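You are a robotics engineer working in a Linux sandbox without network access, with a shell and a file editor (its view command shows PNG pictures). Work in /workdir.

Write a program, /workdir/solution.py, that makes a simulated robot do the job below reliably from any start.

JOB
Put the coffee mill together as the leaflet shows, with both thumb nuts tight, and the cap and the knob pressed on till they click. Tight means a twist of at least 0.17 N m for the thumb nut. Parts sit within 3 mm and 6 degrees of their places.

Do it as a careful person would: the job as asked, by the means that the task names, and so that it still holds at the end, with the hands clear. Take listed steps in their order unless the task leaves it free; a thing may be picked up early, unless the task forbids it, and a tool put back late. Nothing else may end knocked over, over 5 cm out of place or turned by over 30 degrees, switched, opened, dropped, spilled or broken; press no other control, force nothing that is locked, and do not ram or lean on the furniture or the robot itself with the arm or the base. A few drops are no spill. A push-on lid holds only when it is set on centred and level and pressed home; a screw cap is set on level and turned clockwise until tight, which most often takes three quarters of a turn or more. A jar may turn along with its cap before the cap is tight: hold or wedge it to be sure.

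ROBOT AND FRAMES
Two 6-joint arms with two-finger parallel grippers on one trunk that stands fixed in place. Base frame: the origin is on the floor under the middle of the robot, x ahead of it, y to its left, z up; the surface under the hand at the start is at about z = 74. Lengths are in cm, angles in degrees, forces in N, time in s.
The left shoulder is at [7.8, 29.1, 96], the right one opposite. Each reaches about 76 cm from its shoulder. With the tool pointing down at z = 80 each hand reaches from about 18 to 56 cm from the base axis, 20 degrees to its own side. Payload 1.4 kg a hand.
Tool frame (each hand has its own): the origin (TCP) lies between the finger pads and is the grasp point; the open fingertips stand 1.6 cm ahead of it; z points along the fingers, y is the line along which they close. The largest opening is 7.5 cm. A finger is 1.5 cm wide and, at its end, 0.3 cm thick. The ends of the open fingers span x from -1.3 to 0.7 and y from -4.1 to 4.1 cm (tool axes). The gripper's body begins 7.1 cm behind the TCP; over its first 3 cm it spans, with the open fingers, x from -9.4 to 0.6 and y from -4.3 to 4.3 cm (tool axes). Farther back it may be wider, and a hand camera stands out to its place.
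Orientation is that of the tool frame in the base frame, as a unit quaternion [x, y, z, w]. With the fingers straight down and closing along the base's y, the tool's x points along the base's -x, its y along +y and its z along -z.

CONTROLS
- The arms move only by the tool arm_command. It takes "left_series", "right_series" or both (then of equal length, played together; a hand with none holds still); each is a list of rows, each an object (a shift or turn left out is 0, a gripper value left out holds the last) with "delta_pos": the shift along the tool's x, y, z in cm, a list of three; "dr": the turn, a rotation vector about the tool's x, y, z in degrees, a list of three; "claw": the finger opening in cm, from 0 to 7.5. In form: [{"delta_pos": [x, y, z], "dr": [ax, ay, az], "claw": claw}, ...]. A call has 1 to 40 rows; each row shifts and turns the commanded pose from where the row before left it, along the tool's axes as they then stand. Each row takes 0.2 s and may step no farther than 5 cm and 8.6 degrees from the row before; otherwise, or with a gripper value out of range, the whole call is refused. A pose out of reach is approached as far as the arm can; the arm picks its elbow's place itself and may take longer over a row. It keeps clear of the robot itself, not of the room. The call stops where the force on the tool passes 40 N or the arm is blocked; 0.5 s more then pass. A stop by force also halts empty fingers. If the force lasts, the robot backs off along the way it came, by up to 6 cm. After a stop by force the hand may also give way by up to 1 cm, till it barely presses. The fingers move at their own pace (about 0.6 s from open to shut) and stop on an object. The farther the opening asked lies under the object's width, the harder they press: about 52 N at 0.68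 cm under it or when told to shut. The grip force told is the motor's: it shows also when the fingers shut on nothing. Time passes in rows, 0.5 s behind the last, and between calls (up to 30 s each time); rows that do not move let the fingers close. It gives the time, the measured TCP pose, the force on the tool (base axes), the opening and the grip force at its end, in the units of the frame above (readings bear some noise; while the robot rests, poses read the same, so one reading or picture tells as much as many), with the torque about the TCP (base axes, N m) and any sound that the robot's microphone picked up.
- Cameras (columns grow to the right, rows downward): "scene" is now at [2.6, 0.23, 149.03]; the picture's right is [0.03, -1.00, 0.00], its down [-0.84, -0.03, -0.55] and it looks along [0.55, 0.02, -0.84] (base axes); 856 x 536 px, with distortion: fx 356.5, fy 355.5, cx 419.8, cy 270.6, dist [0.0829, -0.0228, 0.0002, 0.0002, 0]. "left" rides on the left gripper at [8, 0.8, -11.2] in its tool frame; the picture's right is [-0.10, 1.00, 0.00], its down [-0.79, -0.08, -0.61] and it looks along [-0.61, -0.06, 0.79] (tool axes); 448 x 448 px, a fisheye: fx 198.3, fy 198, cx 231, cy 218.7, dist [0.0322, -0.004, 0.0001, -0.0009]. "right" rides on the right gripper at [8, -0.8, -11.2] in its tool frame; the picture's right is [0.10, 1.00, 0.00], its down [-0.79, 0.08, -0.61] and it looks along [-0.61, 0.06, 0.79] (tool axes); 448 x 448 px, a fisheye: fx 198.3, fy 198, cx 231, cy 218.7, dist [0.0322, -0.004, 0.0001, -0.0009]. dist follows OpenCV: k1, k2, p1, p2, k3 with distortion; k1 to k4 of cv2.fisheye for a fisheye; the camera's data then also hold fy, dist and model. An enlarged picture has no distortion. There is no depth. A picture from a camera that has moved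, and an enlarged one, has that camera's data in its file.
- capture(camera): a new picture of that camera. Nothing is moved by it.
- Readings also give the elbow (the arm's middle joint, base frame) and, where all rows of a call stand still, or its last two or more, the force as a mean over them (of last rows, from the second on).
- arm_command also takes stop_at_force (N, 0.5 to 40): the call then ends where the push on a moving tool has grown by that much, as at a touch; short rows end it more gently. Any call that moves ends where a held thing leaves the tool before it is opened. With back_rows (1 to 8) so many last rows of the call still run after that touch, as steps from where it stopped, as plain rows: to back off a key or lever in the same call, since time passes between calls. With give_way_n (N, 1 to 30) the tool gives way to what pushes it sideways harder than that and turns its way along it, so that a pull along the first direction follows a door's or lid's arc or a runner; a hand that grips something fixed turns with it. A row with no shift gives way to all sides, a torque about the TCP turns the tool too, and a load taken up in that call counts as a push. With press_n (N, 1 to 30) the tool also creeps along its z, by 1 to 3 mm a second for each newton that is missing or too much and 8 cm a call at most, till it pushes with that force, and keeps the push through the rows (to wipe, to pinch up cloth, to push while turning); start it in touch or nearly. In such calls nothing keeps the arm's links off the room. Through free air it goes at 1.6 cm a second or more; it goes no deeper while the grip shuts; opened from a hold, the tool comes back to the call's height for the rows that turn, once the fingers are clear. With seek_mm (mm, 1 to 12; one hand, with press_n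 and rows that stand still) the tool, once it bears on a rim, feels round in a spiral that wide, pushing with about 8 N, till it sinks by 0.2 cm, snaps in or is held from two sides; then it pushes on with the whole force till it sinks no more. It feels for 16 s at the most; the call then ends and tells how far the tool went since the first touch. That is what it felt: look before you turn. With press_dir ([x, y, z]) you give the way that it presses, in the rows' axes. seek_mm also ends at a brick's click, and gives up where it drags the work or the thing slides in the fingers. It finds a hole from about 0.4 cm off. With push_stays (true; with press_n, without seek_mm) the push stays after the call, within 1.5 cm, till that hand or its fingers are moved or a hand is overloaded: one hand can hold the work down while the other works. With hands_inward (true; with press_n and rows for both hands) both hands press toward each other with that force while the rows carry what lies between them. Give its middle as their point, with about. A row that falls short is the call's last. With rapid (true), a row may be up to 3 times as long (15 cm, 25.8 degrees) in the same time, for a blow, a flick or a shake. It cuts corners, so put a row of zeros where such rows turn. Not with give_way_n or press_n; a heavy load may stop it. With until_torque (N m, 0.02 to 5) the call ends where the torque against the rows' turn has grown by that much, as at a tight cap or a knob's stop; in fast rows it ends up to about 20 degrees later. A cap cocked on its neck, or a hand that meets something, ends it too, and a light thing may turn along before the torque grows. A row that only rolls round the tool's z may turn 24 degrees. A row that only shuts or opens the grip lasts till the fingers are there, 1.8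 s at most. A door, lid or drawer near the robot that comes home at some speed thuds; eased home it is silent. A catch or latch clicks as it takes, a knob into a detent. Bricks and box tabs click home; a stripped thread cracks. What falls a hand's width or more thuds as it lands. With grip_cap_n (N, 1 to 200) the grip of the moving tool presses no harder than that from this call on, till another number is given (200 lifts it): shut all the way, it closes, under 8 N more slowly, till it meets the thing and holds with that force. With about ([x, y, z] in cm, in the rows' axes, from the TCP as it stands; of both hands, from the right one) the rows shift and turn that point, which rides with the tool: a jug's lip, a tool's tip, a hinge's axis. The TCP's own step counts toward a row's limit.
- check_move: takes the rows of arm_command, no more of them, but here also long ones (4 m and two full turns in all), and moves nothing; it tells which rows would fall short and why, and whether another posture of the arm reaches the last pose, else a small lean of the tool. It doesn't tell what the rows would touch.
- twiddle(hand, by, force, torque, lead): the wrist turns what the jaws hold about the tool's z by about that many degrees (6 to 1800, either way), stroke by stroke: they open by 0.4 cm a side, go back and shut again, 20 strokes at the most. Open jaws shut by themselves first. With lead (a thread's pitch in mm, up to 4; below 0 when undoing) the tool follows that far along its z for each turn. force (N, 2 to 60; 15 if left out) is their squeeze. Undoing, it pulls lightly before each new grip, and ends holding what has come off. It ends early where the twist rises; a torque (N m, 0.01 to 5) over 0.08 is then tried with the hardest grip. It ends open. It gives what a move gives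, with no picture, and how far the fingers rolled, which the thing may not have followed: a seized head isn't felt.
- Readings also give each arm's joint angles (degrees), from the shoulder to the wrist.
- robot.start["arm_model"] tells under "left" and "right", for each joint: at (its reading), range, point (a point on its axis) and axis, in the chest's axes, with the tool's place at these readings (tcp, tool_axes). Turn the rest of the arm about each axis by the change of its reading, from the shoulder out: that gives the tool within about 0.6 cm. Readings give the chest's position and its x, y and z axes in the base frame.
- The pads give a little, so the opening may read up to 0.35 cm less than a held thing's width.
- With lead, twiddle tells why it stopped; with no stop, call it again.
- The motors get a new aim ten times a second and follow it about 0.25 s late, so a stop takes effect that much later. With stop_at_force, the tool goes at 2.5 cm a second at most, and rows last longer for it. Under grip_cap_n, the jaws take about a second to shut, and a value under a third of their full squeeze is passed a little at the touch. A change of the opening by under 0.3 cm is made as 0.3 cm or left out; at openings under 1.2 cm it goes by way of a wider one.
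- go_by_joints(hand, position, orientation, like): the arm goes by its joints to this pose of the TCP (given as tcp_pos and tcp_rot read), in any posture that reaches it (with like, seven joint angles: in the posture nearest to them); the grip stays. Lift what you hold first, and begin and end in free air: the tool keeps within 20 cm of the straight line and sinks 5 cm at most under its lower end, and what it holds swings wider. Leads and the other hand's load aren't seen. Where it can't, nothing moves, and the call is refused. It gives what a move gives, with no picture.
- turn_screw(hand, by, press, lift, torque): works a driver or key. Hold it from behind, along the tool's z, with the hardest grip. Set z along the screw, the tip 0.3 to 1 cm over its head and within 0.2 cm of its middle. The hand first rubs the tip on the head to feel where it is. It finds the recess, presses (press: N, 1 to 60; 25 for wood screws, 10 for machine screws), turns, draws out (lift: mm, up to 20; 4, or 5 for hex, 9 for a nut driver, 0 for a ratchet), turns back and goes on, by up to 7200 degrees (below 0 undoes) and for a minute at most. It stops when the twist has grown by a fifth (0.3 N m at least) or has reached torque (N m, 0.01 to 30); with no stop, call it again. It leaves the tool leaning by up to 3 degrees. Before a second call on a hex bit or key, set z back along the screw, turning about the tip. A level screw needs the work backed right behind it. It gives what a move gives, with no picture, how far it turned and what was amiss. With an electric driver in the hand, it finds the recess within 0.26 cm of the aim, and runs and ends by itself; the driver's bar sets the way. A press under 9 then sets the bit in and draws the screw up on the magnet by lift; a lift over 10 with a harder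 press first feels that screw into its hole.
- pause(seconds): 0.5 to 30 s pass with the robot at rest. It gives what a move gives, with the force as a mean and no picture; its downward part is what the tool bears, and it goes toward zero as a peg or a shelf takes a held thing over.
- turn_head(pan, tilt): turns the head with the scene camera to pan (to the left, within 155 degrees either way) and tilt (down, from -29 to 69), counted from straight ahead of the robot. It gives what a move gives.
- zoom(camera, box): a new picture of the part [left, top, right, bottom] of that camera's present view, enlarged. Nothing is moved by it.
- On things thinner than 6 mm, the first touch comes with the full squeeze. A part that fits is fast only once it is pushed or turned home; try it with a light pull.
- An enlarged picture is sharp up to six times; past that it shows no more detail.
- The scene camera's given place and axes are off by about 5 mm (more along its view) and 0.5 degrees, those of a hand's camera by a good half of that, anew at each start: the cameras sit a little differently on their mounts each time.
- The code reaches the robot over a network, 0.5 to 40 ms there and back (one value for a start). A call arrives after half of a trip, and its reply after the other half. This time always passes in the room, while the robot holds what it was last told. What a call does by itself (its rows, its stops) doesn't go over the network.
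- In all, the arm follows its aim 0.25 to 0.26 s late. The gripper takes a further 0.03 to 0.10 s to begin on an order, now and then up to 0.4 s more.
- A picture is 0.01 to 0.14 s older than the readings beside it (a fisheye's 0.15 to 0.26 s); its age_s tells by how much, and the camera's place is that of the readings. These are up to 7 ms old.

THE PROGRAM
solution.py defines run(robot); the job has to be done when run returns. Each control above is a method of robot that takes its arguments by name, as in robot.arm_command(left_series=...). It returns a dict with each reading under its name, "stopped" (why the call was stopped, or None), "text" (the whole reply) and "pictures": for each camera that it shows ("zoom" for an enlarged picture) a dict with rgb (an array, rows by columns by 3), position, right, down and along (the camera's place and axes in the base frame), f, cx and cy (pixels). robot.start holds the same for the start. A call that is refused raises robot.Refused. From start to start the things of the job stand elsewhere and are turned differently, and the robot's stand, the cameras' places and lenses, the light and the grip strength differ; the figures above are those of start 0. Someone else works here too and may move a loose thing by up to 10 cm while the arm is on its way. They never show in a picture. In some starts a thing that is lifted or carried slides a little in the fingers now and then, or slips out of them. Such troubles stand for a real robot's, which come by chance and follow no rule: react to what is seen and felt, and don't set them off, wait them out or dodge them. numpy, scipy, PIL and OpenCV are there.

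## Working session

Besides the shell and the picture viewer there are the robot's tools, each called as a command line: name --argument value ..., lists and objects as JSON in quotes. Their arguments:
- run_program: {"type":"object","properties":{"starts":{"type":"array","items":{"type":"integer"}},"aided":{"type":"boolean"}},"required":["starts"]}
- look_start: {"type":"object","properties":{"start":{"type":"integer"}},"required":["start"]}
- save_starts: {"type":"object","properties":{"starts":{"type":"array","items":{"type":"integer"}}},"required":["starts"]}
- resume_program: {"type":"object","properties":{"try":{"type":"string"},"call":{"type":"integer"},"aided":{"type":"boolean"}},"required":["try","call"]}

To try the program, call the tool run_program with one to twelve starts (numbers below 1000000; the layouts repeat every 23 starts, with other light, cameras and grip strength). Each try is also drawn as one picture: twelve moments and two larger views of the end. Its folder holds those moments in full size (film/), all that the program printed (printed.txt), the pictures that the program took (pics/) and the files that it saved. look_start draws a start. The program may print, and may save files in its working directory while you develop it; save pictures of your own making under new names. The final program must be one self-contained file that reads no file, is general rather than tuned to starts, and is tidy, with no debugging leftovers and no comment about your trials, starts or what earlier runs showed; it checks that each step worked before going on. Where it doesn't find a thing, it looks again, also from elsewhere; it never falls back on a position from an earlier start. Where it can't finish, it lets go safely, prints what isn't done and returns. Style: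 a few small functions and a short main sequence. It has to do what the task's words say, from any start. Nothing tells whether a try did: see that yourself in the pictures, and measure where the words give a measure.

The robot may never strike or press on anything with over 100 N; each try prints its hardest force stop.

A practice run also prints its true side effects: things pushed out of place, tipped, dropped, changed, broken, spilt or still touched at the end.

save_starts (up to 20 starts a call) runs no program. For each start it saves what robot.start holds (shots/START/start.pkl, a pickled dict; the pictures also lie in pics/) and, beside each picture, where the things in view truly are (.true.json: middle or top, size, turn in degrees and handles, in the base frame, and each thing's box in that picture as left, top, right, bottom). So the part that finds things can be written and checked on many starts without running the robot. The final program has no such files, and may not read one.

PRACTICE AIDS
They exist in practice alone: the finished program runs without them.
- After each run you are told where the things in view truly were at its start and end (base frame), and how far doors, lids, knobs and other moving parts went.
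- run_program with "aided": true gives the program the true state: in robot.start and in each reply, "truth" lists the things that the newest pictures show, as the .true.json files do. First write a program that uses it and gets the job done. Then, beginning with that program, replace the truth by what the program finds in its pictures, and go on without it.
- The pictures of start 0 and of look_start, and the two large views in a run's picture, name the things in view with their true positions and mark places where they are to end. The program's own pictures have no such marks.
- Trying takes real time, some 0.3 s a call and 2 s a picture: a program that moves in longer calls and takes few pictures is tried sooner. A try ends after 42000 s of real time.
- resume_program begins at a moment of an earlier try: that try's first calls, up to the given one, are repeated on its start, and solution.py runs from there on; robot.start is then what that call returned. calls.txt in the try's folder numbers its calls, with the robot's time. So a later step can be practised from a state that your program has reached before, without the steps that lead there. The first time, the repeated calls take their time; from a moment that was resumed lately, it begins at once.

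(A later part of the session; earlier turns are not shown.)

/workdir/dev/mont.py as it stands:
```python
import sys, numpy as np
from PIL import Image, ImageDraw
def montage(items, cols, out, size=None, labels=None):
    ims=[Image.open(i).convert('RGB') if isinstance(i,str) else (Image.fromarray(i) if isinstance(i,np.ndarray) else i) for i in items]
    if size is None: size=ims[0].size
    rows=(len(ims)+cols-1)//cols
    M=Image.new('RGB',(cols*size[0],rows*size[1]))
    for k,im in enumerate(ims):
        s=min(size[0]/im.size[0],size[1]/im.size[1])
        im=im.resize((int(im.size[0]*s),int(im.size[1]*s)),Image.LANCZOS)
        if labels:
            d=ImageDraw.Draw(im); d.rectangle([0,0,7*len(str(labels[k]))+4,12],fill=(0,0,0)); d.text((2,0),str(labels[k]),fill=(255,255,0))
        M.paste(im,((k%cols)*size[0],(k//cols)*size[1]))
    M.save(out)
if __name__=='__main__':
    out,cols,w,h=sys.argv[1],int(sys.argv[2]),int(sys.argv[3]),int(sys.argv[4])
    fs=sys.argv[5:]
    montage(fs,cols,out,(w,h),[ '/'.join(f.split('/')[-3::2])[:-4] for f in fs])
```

```bash
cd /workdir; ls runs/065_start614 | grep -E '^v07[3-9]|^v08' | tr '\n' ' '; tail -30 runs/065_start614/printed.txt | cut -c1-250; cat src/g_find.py
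```

```text
v0741.jpg v0752.jpg v0755.jpg v0760.jpg v0770.jpg v0773.jpg v0776.jpg v0786.jpg v0789.jpg v0792.jpg v0802.jpg v0805.jpg v0808.jpg v0814.jpg v0818.jpg v0835.jpg v0840.jpg v0850.jpg v0853.jpg v0856.jpg v0863.jpg v0867.jpg [226 step 5] Trouble: the nut slipped out of the fingers
[236 step 5] closer nut [47.7, 29.2, 74.7] tilt 0 axis 37 share 1.00
[741 step 14] Trouble: the knob is not where it should be
[752 step 14] closer knob [43.6, -23.2, 75.5] tilt 71 axis 150 share 0.60
[760 step 14] Trouble: the knob is not where it should be
[770 step 14] closer knob [43.6, -23.1, 75.5] tilt 71 axis 150 share 0.61
[776 step 14] Trouble: the knob is not where it should be
[786 step 14] closer knob [42.9, -23.1, 75.8] tilt 132 axis -27 share 0.55
[792 step 14] Trouble: the knob is not where it should be
[802 step 14] closer knob [43.6, -23.2, 75.5] tilt 71 axis 150 share 0.65
[814 step 14] Trouble: the knob is not where it should be
[840 step 14] Trouble: the knob is not where it should be
[850 step 14] closer knob [43.7, -23.2, 75.5] tilt 71 axis 150 share 0.65
[863 step 14] Trouble: the knob is not where it should be
[863 step 14] Not done: the knob, pressing it on, the drawer, shutting it, checking the crank
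real 4073 cpu 701 MB 390 feels 2
# ---------------------------------------------------------------- finding things on the table


def overview(robot, skew, table):
    """A view of the whole table, put together from six enlarged pictures of the head's camera."""
    def enlarge(points):
        part = zoom(robot, "scene", skew @ pose, points)
        return Picture(part, skew @ camera_pose(part))

    robot.turn_head(pan=0, tilt=58)
    pose = camera_pose(robot.capture(camera="scene")["pictures"]["scene"])
    whole = {"rgb": np.zeros((840, 2020, 3), np.uint8), "f": 1000, "cx": 1010, "cy": 430}
    for x, y in itertools.product((-0.66, 0.66, 0), (-0.21, 0.19)):
        tile = zoom(robot, "scene", pose, carry(pose, [[x, y - 0.235, 1], [x, y + 0.235, 1]]))
        warp = lens_matrix(whole) @ (inv(pose) @ camera_pose(tile))[:3, :3] @ inv(lens_matrix(tile))
        cv2.warpPerspective(tile["rgb"], warp, (2020, 840), whole["rgb"], borderMode=cv2.BORDER_TRANSPARENT)
    return View(Picture(whole, skew @ pose), enlarge, table)


def lens_matrix(data):
    return np.array([[data["f"], 0, data["cx"]], [0, data["f"], data["cy"]], [0, 0, 1]])


def silhouette(picture, shapes, low=(0, 0), size=None):
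    """The pixels that the shapes cover, in the whole picture or in a part of it."""
    canvas = np.zeros((picture.size if size is None else size)[::-1], np.uint8)
    for shape, pose in shapes:
        for piece in shape.pieces:
            pixels = 8 * (picture.pixels(carry(pose, piece)) - low)
            cv2.fillConvexPoly(canvas, cv2.convexHull(pixels.astype(np.int32)), 1, shift=3)
    return canvas


def disc(radius):
    return cv2.getStructuringElement(cv2.MORPH_ELLIPSE, (2 * radius + 1,) * 2)


def opened(mask, radius):
    return cv2.morphologyEx(np.uint8(mask), cv2.MORPH_OPEN, disc(radius))


def closed(mask, radius):
    return cv2.morphologyEx(np.uint8(mask), cv2.MORPH_CLOSE, disc(radius))


class Table:
    """The table's top: the smallest rectangle around some points on it."""

    def __init__(self, points):
        rectangle = cv2.minAreaRect(np.float32(points))
        self.size, self.sides = np.sort(rectangle[1]), ConvexHull(cv2.boxPoints(rectangle)).equations

    def margin(self, spots):
        return -(np.asarray(spots) @ self.sides[:, :2].T + self.sides[:, 2]).max(-1)


def find_table(spots, ahead, plain, off_colour):
    """The top of the table's size that the plain regions ahead make up. Sunlight may tint a part of it."""
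    def within(limit):
        regions = cv2.connectedComponents(opened(plain & (off_colour < limit), 5))[1]
        sizes = np.bincount(regions[ahead], minlength=2)[1:]
        return Table(spots[np.isin(regions, 1 + np.flatnonzero(sizes >= 0.15 * sizes.max()))])

    return min(map(within, (0.08, 0.11, 0.14, 0.18, 0.23, 0.3)), key=lambda table: norm(table.size - TABLE_SIZE))


TINTS = {"case": (0.53, 0.3, -0.7), "lid": (0.56, 0.35, -0.8), "drawer": (0.3, 0.36, -0.45), "holder": (0.22, 0.35, -0.2),
         "knob": (0.22, 0.35, 0), "hopper": (0.36, 0.78, -0.85), "nut": (0.37, 0.82, -0.9), "cap": (0.3, 0.7, -0.75),
         "ring": (0.02, 0, -1.1), "crank": (0.02, 0, -1.35), "shaft": (0.04, 0, -0.7), "spacer": (0.06, 0.1, -0.4),
         "leaflet": (0, 0, 0.3)}  # against the table, as logarithms: red over green, green over blue, and brightness
FOUND = 0.48  # the least rating
TURNS = {"case": range(0, 90, 8), "holder": range(0, 90, 10), "hopper": range(0, 180, 8), "crank": range(0, 360, 8),
         "drawer": range(0, 360, 10), "leaflet": range(-70, 71, 10)}


class View:
    """A picture of the table, with masks of the coloured things, the grey things and the print on it."""

    def __init__(self, picture, enlarge, table=None):
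        self.picture, self.enlarge, self.hidden = picture, enlarge, []
        self.tints = np.log(picture.smooth + 5) @ np.float32([[1, 0, 1 / 3], [-1, 1, 1 / 3], [0, -1, 1 / 3]])
        spots = picture.on_level(np.moveaxis(np.indices(picture.size[::-1])[::-1], 0, -1), TABLE)[..., :2]
        ahead, warmth, light = (np.abs(spots - [48, 0]) < [22, 40]).all(-1), self.tints[..., :2].sum(-1), self.tints[..., 2]
        plain = (steps(light, 0.8) < 0.018) & (steps(warmth, 2) < 0.012)
        warmth -= np.median(warmth[ahead & plain & (warmth < 0.6)])
        self.table = table or find_table(spots, ahead, plain, np.abs(cv2.blur(warmth, (7, 7))))
        self.open = np.float32(self.table.margin(spots[::4, ::4]) > -1.5).repeat(4, 0).repeat(4, 1) * (spots[..., 0] > STAND_FRONT + 1.6)
        dark, coloured = cv2.morphologyEx(light, cv2.MORPH_CLOSE, np.ones((70, 70))) - light > 0.9, warmth > 0.42
        grey = closed(dark | (steps(light, 0.8) > 0.04), 4) & ~coloured
        self.masks = {kind: coloured if tint[0] > 0.1 else grey for kind, tint in TINTS.items()}
        self.masks["leaflet"] = (steps(light, 0.8) > 0.025) | coloured

    def marks(self, kind):
        """For each pixel: 1 if it may show such a thing, -1 if not, and 0 if it is hidden or off the table."""
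        mask = opened(closed(self.masks[kind] * self.open, 30), 50) if kind == "leaflet" else self.masks[kind]
        return np.where(mask, self.open, -self.open)

    def hide(self, shapes):
        self.open *= 1 - cv2.dilate(silhouette(self.picture, shapes), disc(3))
        self.hidden += shapes

    def stencil(self, thing):
        """Where a thing's box begins in the picture, the pixels of it that the thing covers, and a band around them."""
        pixels = self.picture.pixels(corners(thing.shapes)).clip(-200, self.picture.size + 50)
        low, high = np.array([pixels.min(0) - 12, pixels.max(0) + 12], int)
        away = cv2.distanceTransform(1 - silhouette(self.picture, thing.shapes, low, high - low), cv2.DIST_L2, 3)
        return low, away == 0, (away > 2) & (away < 11)

    def match(self, thing, marks, reach):
        """Shifts a thing within a reach (pixels) to where its shape suits the marks best, and gives the score."""
        low, inside, band = self.stencil(thing)
        weights = np.float32(inside - band * min(1.0, inside.sum() / (band.sum() + 1)))
        scores = cv2.matchTemplate(cut(marks, low - reach, np.add(inside.shape[::-1], 2 * reach)), weights, cv2.TM_CCORR)
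        middle = corners(thing.shapes).mean(0)
        moved = self.picture.on_level(self.picture.pixels(middle) + cv2.minMaxLoc(scores)[3] - reach, middle[2])
        thing.pose = shift(*moved - middle) @ thing.pose
        return scores.max() / min(inside.sum() + 1, 30000)

    def rate(self, thing):
        """Fits a thing to the edges, and tells how well (up to 1) its edges, its shape and its colour agree."""
        marks = self.marks(thing.kind)
        self.match(thing, marks, 10)
        spread = [1, 1, 0.1, 1, 1, 3] if thing.kind == "leaflet" else [0.3, 0.3, 0.02, 0.1, 0.1, 5]
        fit = locate(thing.model, thing.pose, self.picture, spread, self.hidden)
        thing.pose = fit.pose
        low, inside, band = self.stencil(thing)
        tints, shown, marks = (cut(image, low, inside.shape[::-1]) for image in (self.tints, self.open, marks))
        own, beside = inside & (shown > 0), band & (marks < 0)
        if own.sum() <= 0.3 * inside.sum() or not beside.any():
            return 0
        off = np.median(tints[own], axis=0) - np.median(tints[beside], axis=0) - TINTS[thing.kind]
        shape = (marks[inside].mean() - marks[band].mean()) / 2 * (inside.sum() / own.sum())**0.5
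        return (fit.share + shape) / 2 - np.sum((off * [1.6, 0.8, 0.25])**2)

    def candidates(self, kind, rest):
        """Rated things of a kind, at rest in one way, from the patches of marks that look most like that."""
        def good_turns(spot, size=(0, 0)):
            things = [Thing(kind, standing(*spot[:2], angle) @ rest) for angle in turns]
            reach = np.maximum(size, max(self.stencil(things[0])[1].shape)) // 2
            return leading([(self.match(thing, marks, reach), thing) for thing in things], 1 if kind == "leaflet" else 0.2)

        marks, turns, found = self.marks(kind), ROUND if tilt(rest) else TURNS.get(kind, [0]), []
        for left, top, width, height, area in cv2.connectedComponentsWithStats(opened(marks > 0, 2))[2][1:]:
            spot = self.picture.on_level([left + width / 2, top + height / 2], TABLE + Thing(kind, rest).middle[2])
            if area > 0.15 * self.stencil(Thing(kind, standing(*spot[:2]) @ rest))[1].sum():
                found.append(good_turns(spot, [width, height])[0])
        things = [thing for _, rough in leading(found, 0.6)[:6] for _, thing in good_turns(place(rough.pose @ inv(rest)))]
        return [(self.rate(thing), thing) for thing in things]

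    def look_closer(self, kind, spots, spread, doubted, taken=()):
        """The part, at rest near one of the spots and off the points that are taken, that explains the most edges; or None."""
        def evidence(fit):
            thing, shown = Thing(kind, fit.pose), fit.count / (len(picture.trace(MODEL[kind], fit.pose, (), 4)[0]) + 1)
            if shown < 0.25 or len(close_to(thing.middle[None], np.reshape(taken, (-1, 3)), 0.6)):
                return 0
            doubt = 0.05 * chances**0.65 + distrust(thing, doubted) / 3 + 0.7 * max(0.65 - shown, 0)
            return fit.count * (fit.share - LEAST_SHARE - doubt)

        chances = np.clip(len(spots) * 3.5 / np.ptp(SURFACE[kind], axis=0).max(), 1, len(spots))  # of a false match
        lays = [turn(z=angle) @ rest for rest in rests(kind) for angle in ROUND[::2]]
        things = [Thing(kind, shift(*spot) @ lay) for spot in spots for lay in lays]
        picture = self.enlarge(around(np.vstack([corners(thing.shapes) for thing in things]), 1.5))
        best = max((locate(MODEL[kind], thing.pose, picture, [spread, spread, 0.02, 0.1, 0.1, 10], self.hidden) for thing in things), key=evidence)
        leaning = locate(MODEL[kind], shift(z=0.4) @ best.pose, picture, [0.4, 0.4, 0.2, 7, 7, 4], self.hidden)
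        best = leaning if leaning.share > max(best.share, LEAST_SHARE) + 0.15 else best
        return Thing(kind, best.pose) if evidence(best) > 0 else None


def leading(scored, within):
    """Those pairs of a score and a thing that come within so much of the best, the best first."""
    scored = sorted(scored, key=lambda pair: -pair[0])
    return [pair for pair in scored if pair[0] > scored[0][0] - within]


def cut(image, low, size):
    return cv2.warpAffine(image, np.c_[np.eye(2), -low], tuple(size))


def steps(image, blur):
    """How steeply an image changes at its sharp edges; soft shadows count for little."""
    steep = np.hypot(*np.gradient(cv2.GaussianBlur(image, (0, 0), blur)))
    return cv2.morphologyEx(steep, cv2.MORPH_TOPHAT, disc(int(3 + 2 * blur)))


def alike(thing, other):
    change = inv(thing.pose) @ other.pose
    turned_by = norm(rotvec(change)) if thing.kind in TURNS else tilt(change)
    return thing.kind == other.kind and norm(place(change)) < 1.2 and turned_by < 45


def overlap(thing, other):
    return KDTree(other.points).query(thing.points)[0].mean() < 1.2


def distrust(thing, doubted):
    """What is taken off a thing's rating. The leaflet is given credit, as it is seldom seen whole."""
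    return 0.03 * lying(thing) + 0.12 * sum(alike(thing, other) for other in doubted) - 0.1 * (thing.kind == "leaflet")


def find(view, kinds, fallen=False, known=(), doubted=()):
    """The best-rated things of these kinds in a view, which then hides them. Known things stay unless better ones show."""
    rated = [(score - distrust(thing, doubted), thing) for kind in sorted(set(kinds)) for rest in rests(kind, fallen)[:2]
             for score, thing in view.candidates(kind, rest)]
    found, checked, kinds = [], {kind: [] for kind in kinds}, list(kinds)
    for score, thing in leading(rated + [(FOUND + 0.12, thing) for thing in known], 1):
        if score < FOUND or thing.kind not in kinds or any(overlap(thing, other) for other in found + checked[thing.kind]):
            continue
        same = next((other for other in known if alike(thing, other)), None)
        if same:
            thing, same.pose = same, same.pose if askew(same) else thing.pose
        elif fallen:
            checked[thing.kind].append(thing)
            thing = view.look_closer(thing.kind, [(*place(thing.pose @ inv(rest_of(thing)))[:2], TABLE)], 0.5, doubted)
        if thing:
            found.append(thing)
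            kinds.remove(thing.kind)
            view.hide(thing.shapes)
    return found


def face_case(case, pictures):
    """Gives the case the quarter turn with which its edges and its yellow name plate suit the pictures best."""
    def support(angle, picture):
        fit = locate(case.model, case.pose @ turn(z=angle), picture, [0.5, 0.5, 0.5, 0.5, 0.5, 2])
        points = carry(fit.pose, [(x, -5.82, z) for x in np.linspace(-2, 2, 9) for z in (6.4, 5.6)])
        pixels = picture.pixels(points).astype(int)
        if len(in_sight(points, place(picture.pose), posed(case.model, fit.pose))) < len(points) or (pixels % picture.size != pixels).any():
            return fit.count * (fit.share - 0.4)
        plate, wood = np.median((np.log(picture.smooth[pixels[:, 1], pixels[:, 0]] + 5) @ [-1, 2, -1]).reshape(-1, 2), axis=0)
        return fit.count * (fit.share - 0.4 + np.clip(plate - wood - 0.35, -0.1, 0.3))

    case.pose = case.pose @ turn(z=max(ROUND[::6], key=lambda angle: sum(support(angle, picture) for picture in pictures)))
```

```bash
cd /workdir; python dev/mont.py tmp/m.jpg 3 600 450 runs/065_start614/{v0741,v0752,v0755,v0760,v0808,v0814}.jpg; ls -la tmp/m.jpg; cat src/h_bench.py
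```

```text
-rw-r--r-- 1 agent agent 75183 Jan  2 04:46 tmp/m.jpg
# ---------------------------------------------------------------- getting about, picking up and putting down

PARKED = {side: tool_pose(side, [swing, -35, 125, 55, 0, 0]) for side, swing in (("left", 80), ("right", -80))}
ON_TABLE = np.array([0.6, 0.6, 0.03, 0.1, 0.1, 4])


class Bench:
    """The two arms, and what is known of the mill, the loose parts and the things that are to stay."""

    def __init__(self, robot):
        self.robot, self.heard = robot, Counter()
        self.arms = {side: Arm(robot, side, self.heard) for side in SHOULDER}
        self.mill, self.loose, self.fixed, self.table = None, [], [], None
        self.doubted = []  # things that a hand did not find where the head saw them
        self.tried = []  # the last grip, and those like it
        self.skew = np.eye(4)  # takes what the head sees to where the arms find it

    @property
    def things(self):
        return [self.mill, *self.loose, *self.fixed] if self.mill else []

    def points(self, *left_out):
        return points_of(self.things, *left_out)

    def missing(self, kinds):
        known = [*self.things, *self.mill.parts, *(arm.load for arm in self.arms.values() if arm.load)]
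        return list((Counter(kinds) - Counter(thing.kind for thing in known)).elements())

    def near(self, arm, thing=None):
        """The shapes that may hide a thing from an arm's camera."""
        return [shape for other in self.things if other is not thing and norm(gap(other.pose, arm.pose)[:2]) < 22
                for shape in other.shapes]

    def travel(self, arm, goal, claw=None, above=TABLE):
        hand = fingers(arm.width if claw is None else claw)
        if arm.load:
            own = corners(arm.load.model)
            hand += posed(box(*zip(own.min(0), own.max(0))), arm.load.pose)
        goal = raised(arm.side, joints(arm.side, goal), hand, above)
        path = route(arm.side, arm.angles, goal, hand, self.points(), arm.load, self.table)
        stopped = arm.play(path + arm.sag, claw=claw)["stopped"]
        if stopped or norm(gap(arm.pose, tool_pose(arm.side, goal))[:3]) > 3.5:
            if berth(arm.side, arm.pose) < 3:
                arm.follow([shift(3, 0, 2) @ arm.pose])
            raise Trouble(f"the {arm.side} arm met something on its way")

    def park(self, but=None):
        for arm in self.arms.values():
            if arm.side != but and norm(gap(arm.pose, PARKED[arm.side])[:3]) > 4:
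                self.travel(arm, PARKED[arm.side])

    def use(self, side):
        """One arm, with the other one out of its way."""
        self.park(but=side)
        return self.arms[side]

    def watch_mill(self, arm):
        focus = corners(self.mill.shapes)
        if arm.pose[2, 3] < TABLE + DECK:
            focus = focus[focus[:, 2] < TABLE + DECK]
        elif self.mill.parts:
            focus = focus[focus[:, 2] > TABLE + DECK - 2]
        arm.watch(self.mill, self.near(arm, self.mill), focus)

    def view_mill(self, arm, aside=0, lean=20, reach=50):
        self.travel(arm, viewpoint(arm.side, top_of(self.mill), aside, lean, reach), claw=7.5)
        self.watch_mill(arm)

    def approach(self, arm, pose, claw=None):
        """Brings the tool to a pose in the mill's frame, and looks at the mill from above it first."""
        arm.expect(ON_TABLE * [0.5, 0.5, 1, 1, 1, 0.3])
        for level in min(top_of(self.mill)[2] + 1.5, TABLE + pose[2, 3] + 4), TABLE:
            if norm(gap(arm.pose, self.mill.pose @ pose)[:3]) > 2:
                self.travel(arm, self.mill.pose @ pose, claw, level)
                self.watch_mill(arm)
                claw = None
        if claw is not None:
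            arm.grip(claw)


def top_of(thing):
    return np.r_[place(thing.pose)[:2], thing.points[:, 2].max()]


def reach_for(bench, arm, thing, grip, claw, height):
    """Brings the hand to a height over its grip on a thing that stands on the table, by two looks at the thing."""
    planned = thing.pose
    bench.travel(arm, shift(z=height + 3) @ planned @ grip.pose, claw)
    tilting = min(tilt(rest_of(thing) @ inv(planned)) / 3, 3) if thing.kind != "shaft" else 1
    arm.expect(ON_TABLE + [0, 0, tilting / 15, tilting, tilting, 8 * lying(thing)])
    arm.watch(thing, bench.near(arm, thing), corners(thing.shapes))
    if norm(gap(planned, thing.pose)[:2]) > 2.5:
        raise Trouble(f"the {thing.kind} has been moved")
    arm.settle(shift(z=height) @ thing.pose @ grip.pose, 0.2)
    arm.watch(thing, bench.near(arm, thing), corners(thing.shapes))
    if norm(gap(arm.pose, thing.pose @ grip.pose)[:2]) > 0.25:
        arm.ease(shift(z=height) @ thing.pose @ grip.pose)


def reach_down(arm, thing, grip):
    arm.ease(thing.pose @ grip.pose)
    miss = norm(gap(arm.pose, thing.pose @ grip.pose)[:3])
    if miss > 0.55:
        raise Trouble(f"the fingers did not get down to the {thing.kind}")
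    if miss > 0.18:
        arm.settle(thing.pose @ grip.pose, 0.15)


def pick_up(bench, arm, thing, grip, errand=None):
    bench.doubted.append(Thing(thing.kind, thing.pose))
    bench.tried = [other for other in GRIPS[thing.kind] if norm(gap(other.pose, grip.pose)[3:]) < 40]
    reach_for(bench, arm, thing, grip, opening(grip), hover(thing, grip))
    with arm.leaving(np.array([0, 0, 2.5])):
        reach_down(arm, thing, grip)
        held = inv(arm.pose) @ thing.pose
        arm.grip(0)
        if arm.width < 0.03 or abs(arm.width + 0.15 - grip.width) > 0.4:
            raise Trouble(f"the fingers did not close on the {thing.kind}")
        bench.loose.remove(thing)
        bench.doubted.clear()
        arm.hold(Thing(thing.kind, held), thing.pose, errand)
    arm.see_load(bench.near(arm))


def put_down(bench, arm, spot):
    def tool(height):
        return shift(z=height) @ spot @ inv(arm.load.pose)

    bench.travel(arm, tool(3.5))
    with contextlib.suppress(Trouble):
        arm.see_load(bench.near(arm))
    arm.settle(tool(1.3), 0.15, at_worst=3)
    with arm.leaving(np.array([0, 0, 4])):
        if not arm.borne:  # a load that has slid down in the fingers lands early
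            arm.ease(tool(-0.2))
        bench.loose.append(Thing(arm.load.kind, spot))
        arm.let_go()


def put_back(bench):
    """Sets a load down where it stood; if it has turned in the fingers too far for that, on a spot that suits the arm."""
    for arm in bench.arms.values():
        if arm.load:
            spots = np.array([arm.origin, *free_spots(Thing(arm.load.kind, arm.origin), bench.things, bench.table)[0]])
            tools = spots @ inv(arm.load.pose)
            spare = comfort(arm.side, tools).clip(None, 20) - 0.01 * norm(spots[:, :3, 3] - place(arm.origin), axis=1)
            order = [0] if spare[0] > -1 else np.argsort(-spare)[:50]
            put_down(bench, arm, spots[next((k for k in order if free(arm.side, tools[[k]], arm.width + 1, bench.points())), 0)])


def draw_closer(bench, thing):
    """Draws a part that no grip gets at over the table with the shut fingers."""
    side, way = plan_draw(thing, [other for other in bench.things if other is not thing], bench.table)
    arm, poses = bench.use(side), inv(thing.pose) @ way
    bench.doubted.append(Thing(thing.kind, thing.pose))
    reach_for(bench, arm, thing, Grip(poses[0], 0, 0), 0.3, hover(thing, Grip(poses[0], 0, 0)) + 1.3)
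    with arm.leaving(np.array([0, 0, 2])):
        arm.ease(thing.pose @ poses[0])
        arm.follow(thing.pose @ poses[[0, 0, 0, *range(9)]], force=(0, 0, 0 if lying(thing) else -4))
        arm.follow([shift(z=1) @ arm.pose])
    survey(bench)


def stop_over(bench, thing, site, barred=()):
    """Moves a part to a spot from which it can go onto a mill at the site; first, if need be, a part in its way."""
    others, seat = [other for other in bench.things if other is not thing], SEATS[thing.kind]
    ways, plan = ways_in(thing.kind, site @ seated(seat.base).pose, open_places(bench.mill, thing.kind)), None
    if pickable(thing, others):
        plan = plan_stopover(thing, ways, others, mill_before(thing.kind, site), barred, bench.table)
    else:
        for other in bench.loose:
            if pickable(other, bench.things) and pickable(thing, [rest for rest in others if rest is not other]):
                return stop_over(bench, other, site, barred)
    if not plan:
        return draw_closer(bench, thing)
    side, grip, spot = plan
    pick_up(bench, bench.use(side), thing, grip)
    put_down(bench, bench.arms[side], spot)
    if lying(thing):  # it may have rolled or tipped on
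        bench.loose.pop()
    survey(bench)
```

View /workdir/tmp/m.jpg

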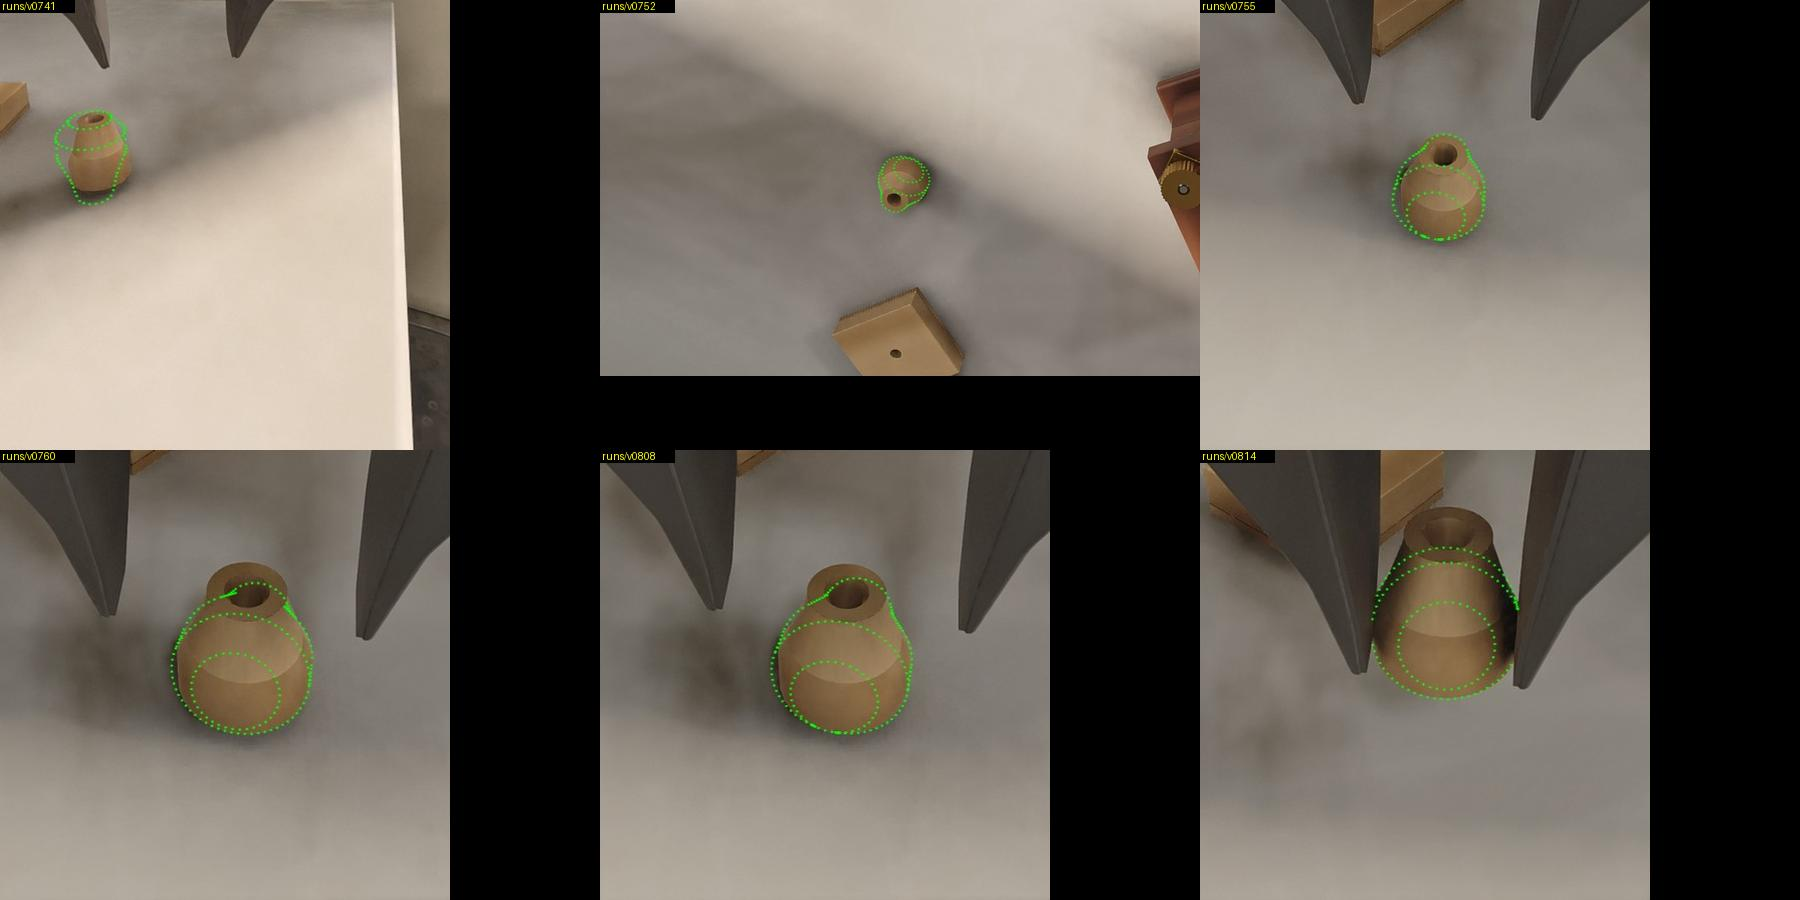

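```bash
cd /workdir; python dev/calls.py 065_start614 728 742 knob | cut -c1-260; grep -n "knob" runs/065_start614/log.txt | cut -c1-200 | head -40; cat src/c_parts.py
```

```text
728 l 7 [41.2, 3.0, 98.1] [-1, 2, 0] 0.34 
729 l 29 [11.2, 49.3, 100.3] [1, 1, 1] 0.34 
737 SURVEY ('knob', [37.9, -21.2, 74.0], 0, 0)
738 l 40 [45.9, -4.2, 91.4] [-5, 4, -2] 4.34 
739 l 11 [38.7, -19.3, 82.0] [0, -1, 1] 4.34 
741 watch knob 0.2 [42.6, -21.5, 75.0] 0 [4.6, -0.3, 1.0, 1.3, -1.4, -0.2] ('knob', [43.4, -22.9, 75.7], -153.0, 180)
742 l 40 [11.2, 49.5, 100.9] [3, 2, 0] 4.34 
2:[11 12s] SURVEY case(59.3,-7.2,48) drawer(43.7,16.9,-118) hopper(60.5,16.3,124) lid(57.2,31.0) shaft(56.7,-25.6) nut(32.3,38.1) nut(41.4,34.0) crank(55.7,-33.3,-174) spacer(46.1,-50.2) ring(37.6,-40
14:[44 88s] SURVEY case(59.4,-7.0,48) hopper(60.6,16.6,124) drawer(43.8,17.2,-118) lid(57.3,31.3) shaft(56.8,-25.3) nut(32.4,38.4) nut(41.5,34.3) ring(37.7,-40.4) crank(55.8,-33.0,-174) cap(37.6,-12.9
16:[44 88s] pick right knob [42.41 -4.00 74.00] lean 20 w 2.9 q [ 33.00  45.00  91.00  30.00  -6.00 -15.00]
17:[46 126s]   watch r knob 0.97 [ 0.17  0.43 -0.33  0.09  0.12 -0.01] [-0.1, 0.0, -0.4, -5.0, 2.0, 3.2, -2.4, 0.4, 0.2, 0.0, 0.5, -0.0]
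19:[48 131s]   watch r knob 0.97 [ 0.02  0.06 -0.16 -0.02  0.11 -0.00] [0.0, 0.0, -0.3, -5.2, 2.1, 3.1, -2.4, 0.2, 0.4, 0.1, 0.6, -0.0]
22:[52 138s]   see_load r knob 0.84 [ 0.02  0.04 -0.07  0.24  0.13 -0.00] 
24:[54 145s]   see_load r knob 0.83 [ 0.01 -0.02 -0.02  0.01  0.05 -0.00] 
27:[68 161s] SURVEY case(59.4,-7.0,48) drawer(43.8,17.2,-118) hopper(60.6,16.6,124) lid(57.3,31.3) shaft(56.8,-25.3) nut(32.4,38.4) nut(41.5,34.3) cap(37.6,-12.9) ring(37.7,-40.4) crank(55.8,-33.0,-17
35:[91 234s] SURVEY case(41.6,1.7,19) drawer(43.8,17.2,-118) lid(57.3,31.3) hopper(60.6,16.6,123) shaft(56.8,-25.3) nut(32.4,38.4) nut(41.5,34.3) ring(37.7,-40.4) crank(55.8,-33.0,-174) spacer(46.2,-5
60:[126 332s] SURVEY case(41.7,1.6,19) drawer(43.8,17.2,-118) lid(57.3,31.3) hopper(60.6,16.6,123) nut(32.4,38.4) nut(41.5,34.3) crank(55.8,-33.0,-174) ring(37.7,-40.4) knob(37.9,-21.2) spacer(46.2,-5
95:[171 457s] SURVEY case(41.7,1.6,19) drawer(43.8,17.2,-118) lid(57.3,31.3) hopper(60.6,16.6,123) nut(32.4,38.4) nut(41.5,34.3) crank(55.8,-33.0,-174) knob(37.9,-21.2) spacer(46.2,-50.0) cap(37.6,-12
129:[215 579s] SURVEY case(41.5,1.4,20) drawer(43.8,17.2,-118) lid(57.3,31.3) nut(32.4,38.4) nut(41.5,34.3) crank(55.8,-33.0,-174) knob(37.9,-21.2) spacer(46.2,-50.0) cap(37.6,-12.9) leaflet(74.6,1.3,
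140:[236 642s] SURVEY case(41.5,1.4,20) drawer(43.8,17.2,-118) lid(57.3,31.3) nut(47.7,29.2) nut(41.5,34.3) crank(55.8,-33.0,-174) knob(37.9,-21.2) spacer(46.2,-50.0) cap(37.6,-12.9) leaflet(74.6,1.3,
274:[406 1003s] SURVEY case(41.5,1.4,20) drawer(43.8,17.2,-118) lid(57.3,31.3) nut(41.5,34.3) crank(55.8,-33.0,-174) knob(37.9,-21.2) cap(37.6,-12.9) spacer(46.2,-50.0) leaflet(74.6,1.3,-4) holder(55.
386:[548 1338s] SURVEY case(41.6,1.6,18) drawer(43.8,17.2,-118) lid(57.3,31.3) crank(55.8,-33.0,-174) knob(37.9,-21.2) spacer(46.2,-50.0) cap(37.6,-12.9) leaflet(74.6,1.3,-4) holder(55.9,-25.3,24) mis
413:[586 1438s] SURVEY case(41.5,1.5,19) drawer(43.8,17.2,-118) crank(55.8,-33.0,-174) knob(37.9,-21.2) cap(37.6,-12.9) spacer(46.2,-50.0) leaflet(74.6,1.3,-4) holder(55.9,-25.3,24) missing []
436:[620 1528s] SURVEY case(41.6,1.4,19) drawer(43.8,17.2,-118) crank(55.8,-33.0,-174) knob(37.9,-21.2) cap(37.6,-12.9) leaflet(74.6,1.3,-4) holder(55.9,-25.3,24) missing []
453:[648 1605s] SURVEY case(41.6,1.4,19) drawer(43.8,17.2,-118) crank(44.2,-29.2,-89) knob(37.9,-21.2) cap(37.6,-12.9) leaflet(74.6,1.3,-4) holder(55.9,-25.3,23) missing []
482:[686 1698s] SURVEY case(41.6,1.5,19) drawer(43.8,17.2,-118) knob(37.9,-21.2) cap(37.6,-12.9) leaflet(74.6,1.3,-4) holder(55.9,-25.3,24) missing []
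521:[728 1807s] STEP 14 the knob
522:[737 1815s] SURVEY case(41.5,1.5,19) drawer(43.8,17.2,-118) knob(37.9,-21.2) leaflet(74.6,1.3,-4) holder(55.9,-25.3,24) missing []
523:[737 1815s] pick left knob [ 37.94 -21.23  74.00] lean 41 w 2.9 q [-56.00  62.00  66.00  16.00   4.00   4.00]
524:[741 1839s]   watch l knob 0.20 [ 4.65 -0.32  1.03  1.25 -1.41 -0.20] [-0.0, 0.2, 0.4, -5.5, -0.7, -1.1, -1.9, -0.1, 0.5, 0.3, -0.3, -0.0]
525:[741 1839s] PRINT Trouble: the knob is not where it should be
526:[752 1851s] PRINT closer knob [43.6, -23.2, 75.5] tilt 71 axis 150 share 0.60
527:[752 1851s] SURVEY case(41.5,1.5,19) drawer(43.8,17.2,-118) knob(45.1,-24.1 LYING 150) leaflet(74.6,1.3,-4) holder(55.9,-25.3,24) missing []
528:[752 1851s] pick right knob [ 45.07 -24.10  74.73] lean 10 w 2.9 q [ 9.00 41.00 99.00 36.00  4.00 35.00]
529:[755 1877s]   watch r knob 0.50 [-0.41  0.49  0.63  0.31  0.54 -1.29] [0.2, 0.1, -0.2, -4.8, 2.1, 3.3, -2.1, 0.1, 0.4, 0.1, 0.3, 0.0]
533:[760 1886s]   watch r knob 0.40 [ 0.11 -0.33 -0.42  0.51  0.94 -5.02] [0.3, 0.1, -0.2, -4.8, 2.1, 3.3, -2.1, 0.1, 0.4, 0.1, 0.3, 0.0]
534:[760 1886s] PRINT Trouble: the knob is not where it should be
535:[770 1894s] PRINT closer knob [43.6, -23.1, 75.5] tilt 71 axis 150 share 0.61
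536:[770 1894s] SURVEY case(41.5,1.5,19) drawer(43.8,17.2,-118) knob(45.1,-24.1 LYING 150) leaflet(74.6,1.3,-4) holder(55.9,-25.3,24) missing []
537:[770 1894s] pick right knob [ 45.06 -24.10  74.73] lean 10 w 2.9 q [ 9.00 41.00 99.00 36.00  4.00 35.00]
538:[773 1921s]   watch r knob 0.51 [-0.41  0.45  0.58  0.34  0.62 -1.21] [0.3, 0.1, -0.2, -4.8, 2.1, 3.3, -2.1, 0.1, 0.4, 0.1, 0.3, 0.0]
540:[776 1926s]   watch r knob 0.44 [ 0.02 -0.39 -0.49  0.70  1.25 -7.58] [0.3, 0.1, -0.2, -4.8, 2.2, 3.3, -2.1, 0.1, 0.4, 0.2, 0.4, 0.0]
541:[776 1926s] PRINT Trouble: the knob is not where it should be
542:[786 1934s] PRINT closer knob [42.9, -23.1, 75.8] tilt 132 axis -27 share 0.55
543:[786 1934s] SURVEY case(41.5,1.5,19) drawer(43.8,17.2,-118) knob(41.7,-22.3 LYING -27) leaflet(74.6,1.3,-4) holder(55.9,-25.3,24) missing []
544:[789 1982s]   watch r knob 0.41 [  1.71  -0.74   0.05  -3.60  -4.54 -16.25] [0.3, 0.1, -0.2, -4.8, 2.2, 3.3, -2.1, 0.1, 0.4, 0.2, 0.4, 0.0]
546:[792 1986s]   watch r knob 0.33 [ 0.66 -0.27  0.55 -0.20 -0.53  6.05] [0.2, 0.1, -0.2, -4.8, 2.1, 3.3, -2.1, 0.0, 0.4, 0.2, 0.4, 0.0]
# ---------------------------------------------------------------- the parts, each standing on z = 0

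DECK = 9.7
STUD = [(0, DECK), (0.285, DECK), (0.285, 11.36), (0.22, 11.5), (0, 11.5)]
MODEL = {
    "case": box((-6.6, 6.6), (-6.6, 6.6), (8.57, DECK)) + box((-6.77, 6.77), (-6.77, 6.77), (0.4, 1.13))
    + box((-5.8, 5.8), (-5.8, 5.8), (5.28, 8.57)) + box((-5.8, -2.9), (-5.8, 5.8), (1.13, 5.28))
    + box((2.9, 5.8), (-5.8, 5.8), (1.13, 5.28)) + box((-5.7, 5.7), (4.2, 5.8), (1.13, 5.28))
    + box((-2.5, 2.5), (-5.81, -5.5), (6.07, 7.67)) + turned([(2.35, DECK), (0, DECK + 0.01)])
    + turned(STUD, [2], 5, 5) + turned(STUD, [2], -5, -5),
    "holder": box((-3, 3), (-3, 3), (0, 2)),
    "shaft": turned([(0, 0), (0.3, 0), (0.3, 1), (0.8, 1), (0.8, 2.6), (1.3, 2.6), (1.3, 3.05), (0.55, 5.13),
                     (0.445, 5.13), (0.445, 11.2), (0, 11.2)], [6]) + box((-0.29, 0.29), (-0.29, 0.29), (11.2, 12.45))
    + turned([(0, 12.45), (0.245, 12.45), (0.245, 13.3), (0.16, 13.4), (0, 13.4)], [2]),
    "ring": turned([(1.635, 0), (1.92, 0), (2.016, 0.12), (2.016, 2.8), (1.635, 2.8), (1.2, 1.4)], [0, 1, 5]),
    "hopper": turned([(1.6, 0), (2.5, 0), (2.5, 1.25), (3.593, 2.99), (3.593, 4.6), (3.287, 4.6), (3.287, 2.99),
                      (1.6, 1.25)], [0, 2, 3, 6, 7])
    + turned([(0.484, 3), (0.947, 3), (0.947, 4), (0.484, 4)], [0, 1])
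    + box((2.3, 8.167), (-1.09, 1.09), (0, 0.36)) + turned([(0.378, 0.36), (0, 0.37)], x=7.08)
    + box((-8.167, -2.3), (-1.09, 1.09), (0, 0.36)) + turned([(0.378, 0.36), (0, 0.37)], x=-7.08),
    "nut": turned([(0.326, 0), (0.73, 0), (0.73, 0.41), (1.209, 0.41), (1.209, 1.39), (0.326, 1.39)], [0]),
    "lid": turned([(0.505, 0), (2.9, 0), (2.9, 0.28), (3.504, 0.28), (3.504, 0.706), (1.198, 0.706), (1.198, 1.71),
                   (0.505, 1.71)], [0]),
    "spacer": turned([(0.479, 0), (0.896, 0), (0.896, 1.02), (0.479, 1.02)], [0]),
    "crank": box((-0.887, 0.887), (-0.887, 0.887), (0, 1.136)) + box((-0.344, 0.344), (-0.344, 0.344), (0.8, 1.138))
    + box((0.7, 7.4), (-0.576, 0.576), (0.04, 0.713))
    + turned([(0, 0), (1.087, 0), (1.087, 0.88), (0.29, 0.88), (0.29, 1.98), (0.21, 2.08), (0, 2.08)], [4], x=8.21),
    "cap": turned([(0, 0), (0.785, 0), (0.785, 1.096), (0.71, 1.452), (0.333, 1.772), (0, 1.772)], [3, 4]),
    "knob": turned([(0, 0), (0.775, 0), (0.993, 0.873), (1.446, 1.955), (1.446, 2.829), (0.897, 3.436), (0, 3.436)], [2, 3]),
    "drawer": box((-2.745, 2.745), (-3.9, 6.06), (0, 3.6)) + box((-2.415, 2.415), (-3.34, 5.73), (3.3, 3.602))
    + box((-3.145, 3.145), (-4.28, -3.67), (0.06, 4.29)) + posed(tube(0, 0.87, 5.2, 6.06), shift(z=2.08) @ turn(x=90)),
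    "leaflet": posed(box((0, 0.1), (-21, 21), (0, 29.7)), turn(y=33)),
}
SURFACE = {kind: surface(model, 1.5 if kind == "leaflet" else 0.6) for kind, model in MODEL.items()}
FALLS = {"shaft": [turn(y=96)], "ring": [turn(y=90)], "nut": [turn(y=90), turn(y=180)], "spacer": [turn(y=90)],
         "crank": [turn(x=90), turn(x=-90)], "cap": [turn(y=90)], "knob": [turn(y=71), turn(y=132)]}  # how a part may lie after a slip


def at_rest(kind, pose):
    """A part that is turned like this, moved till it rests on z = 0 with its middle over the origin."""
    own = carry(pose, corners(MODEL[kind]))
    return shift(*-own.min(0) - np.ptp(own, axis=0) * [0.5, 0.5, 0]) @ pose


def rests(kind, fallen=True):
    """The ways in which a part can rest on the table."""
    return [at_rest(kind, pose) for pose in [np.eye(4)] * (kind != "shaft") + FALLS.get(kind, []) * fallen]


@dataclass(eq=False)
class Thing:
    """A part at a pose, with the parts that are mounted on it; their poses are in its frame."""
    kind: str
    pose: np.ndarray
    parts: list = field(default_factory=list)

    @property
    def model(self):
        return MODEL[self.kind] + [shape for part in self.parts for shape in part.shapes]

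    @property
    def shapes(self):
        return posed(self.model, self.pose)

    @property
    def points(self):
        return carry(self.pose, np.vstack([SURFACE[self.kind], *(part.points for part in self.parts)]))

    @property
    def middle(self):
        return (corners(self.shapes).min(0) + corners(self.shapes).max(0)) / 2

    def count(self, kind):
        return sum(part.kind == kind for part in self.parts)

    def part(self, kind):
        return [part for part in self.parts if part.kind == kind][-1]


def lying(thing):
    return bool(tilt(thing.pose) > 45)


def askew(thing):
    return bool(tilt(thing.pose) > 3)


def rest_of(thing):
    return min(rests(thing.kind), key=lambda rest: norm(rest[2, :3] - thing.pose[2, :3]))


def points_of(things, *left_out):
    return np.vstack([np.zeros((0, 3))] + [thing.points for thing in things if thing not in left_out])


FINGER = [(1.6, -0.557, 0.626, 0, 0.291), (-1.014, -2.636, 0.624, 0.048, 0.739), (-6, -7.5, 0.696, 0.401, 2.744)]
PALM = box((-9.4, 0.6), (-4.3, 4.3), (-10.1, -6.5))
GRIPPER = (box((-9.4, 0.7), (-4.5, 4.5), (-10.1, -6.2)) + box((-8.4, -0.4), (-4, 4), (-22, -10.1))
           + box((0, 10.3), (-2.2, 2.2), (-13.7, -10)))
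FOREARM_SHAPE, WRIST_SHAPE = box((-4, 4), (-4, 4), (0, FOREARM + 3)), box((-4, 4), (-4, 4), (0, WRIST_LINK + 3))


def fingers(width):
    """The fingers in the tool's frame, from their cross-sections: z, x from, x to, y from, y to."""
    return [(Block([(x, side * (width / 2 + y), cut[0]) for cut in cuts for x in cut[1:3] for y in cut[3:]]), np.eye(4))
            for side in (1, -1) for cuts in zip(FINGER, FINGER[1:])]
```

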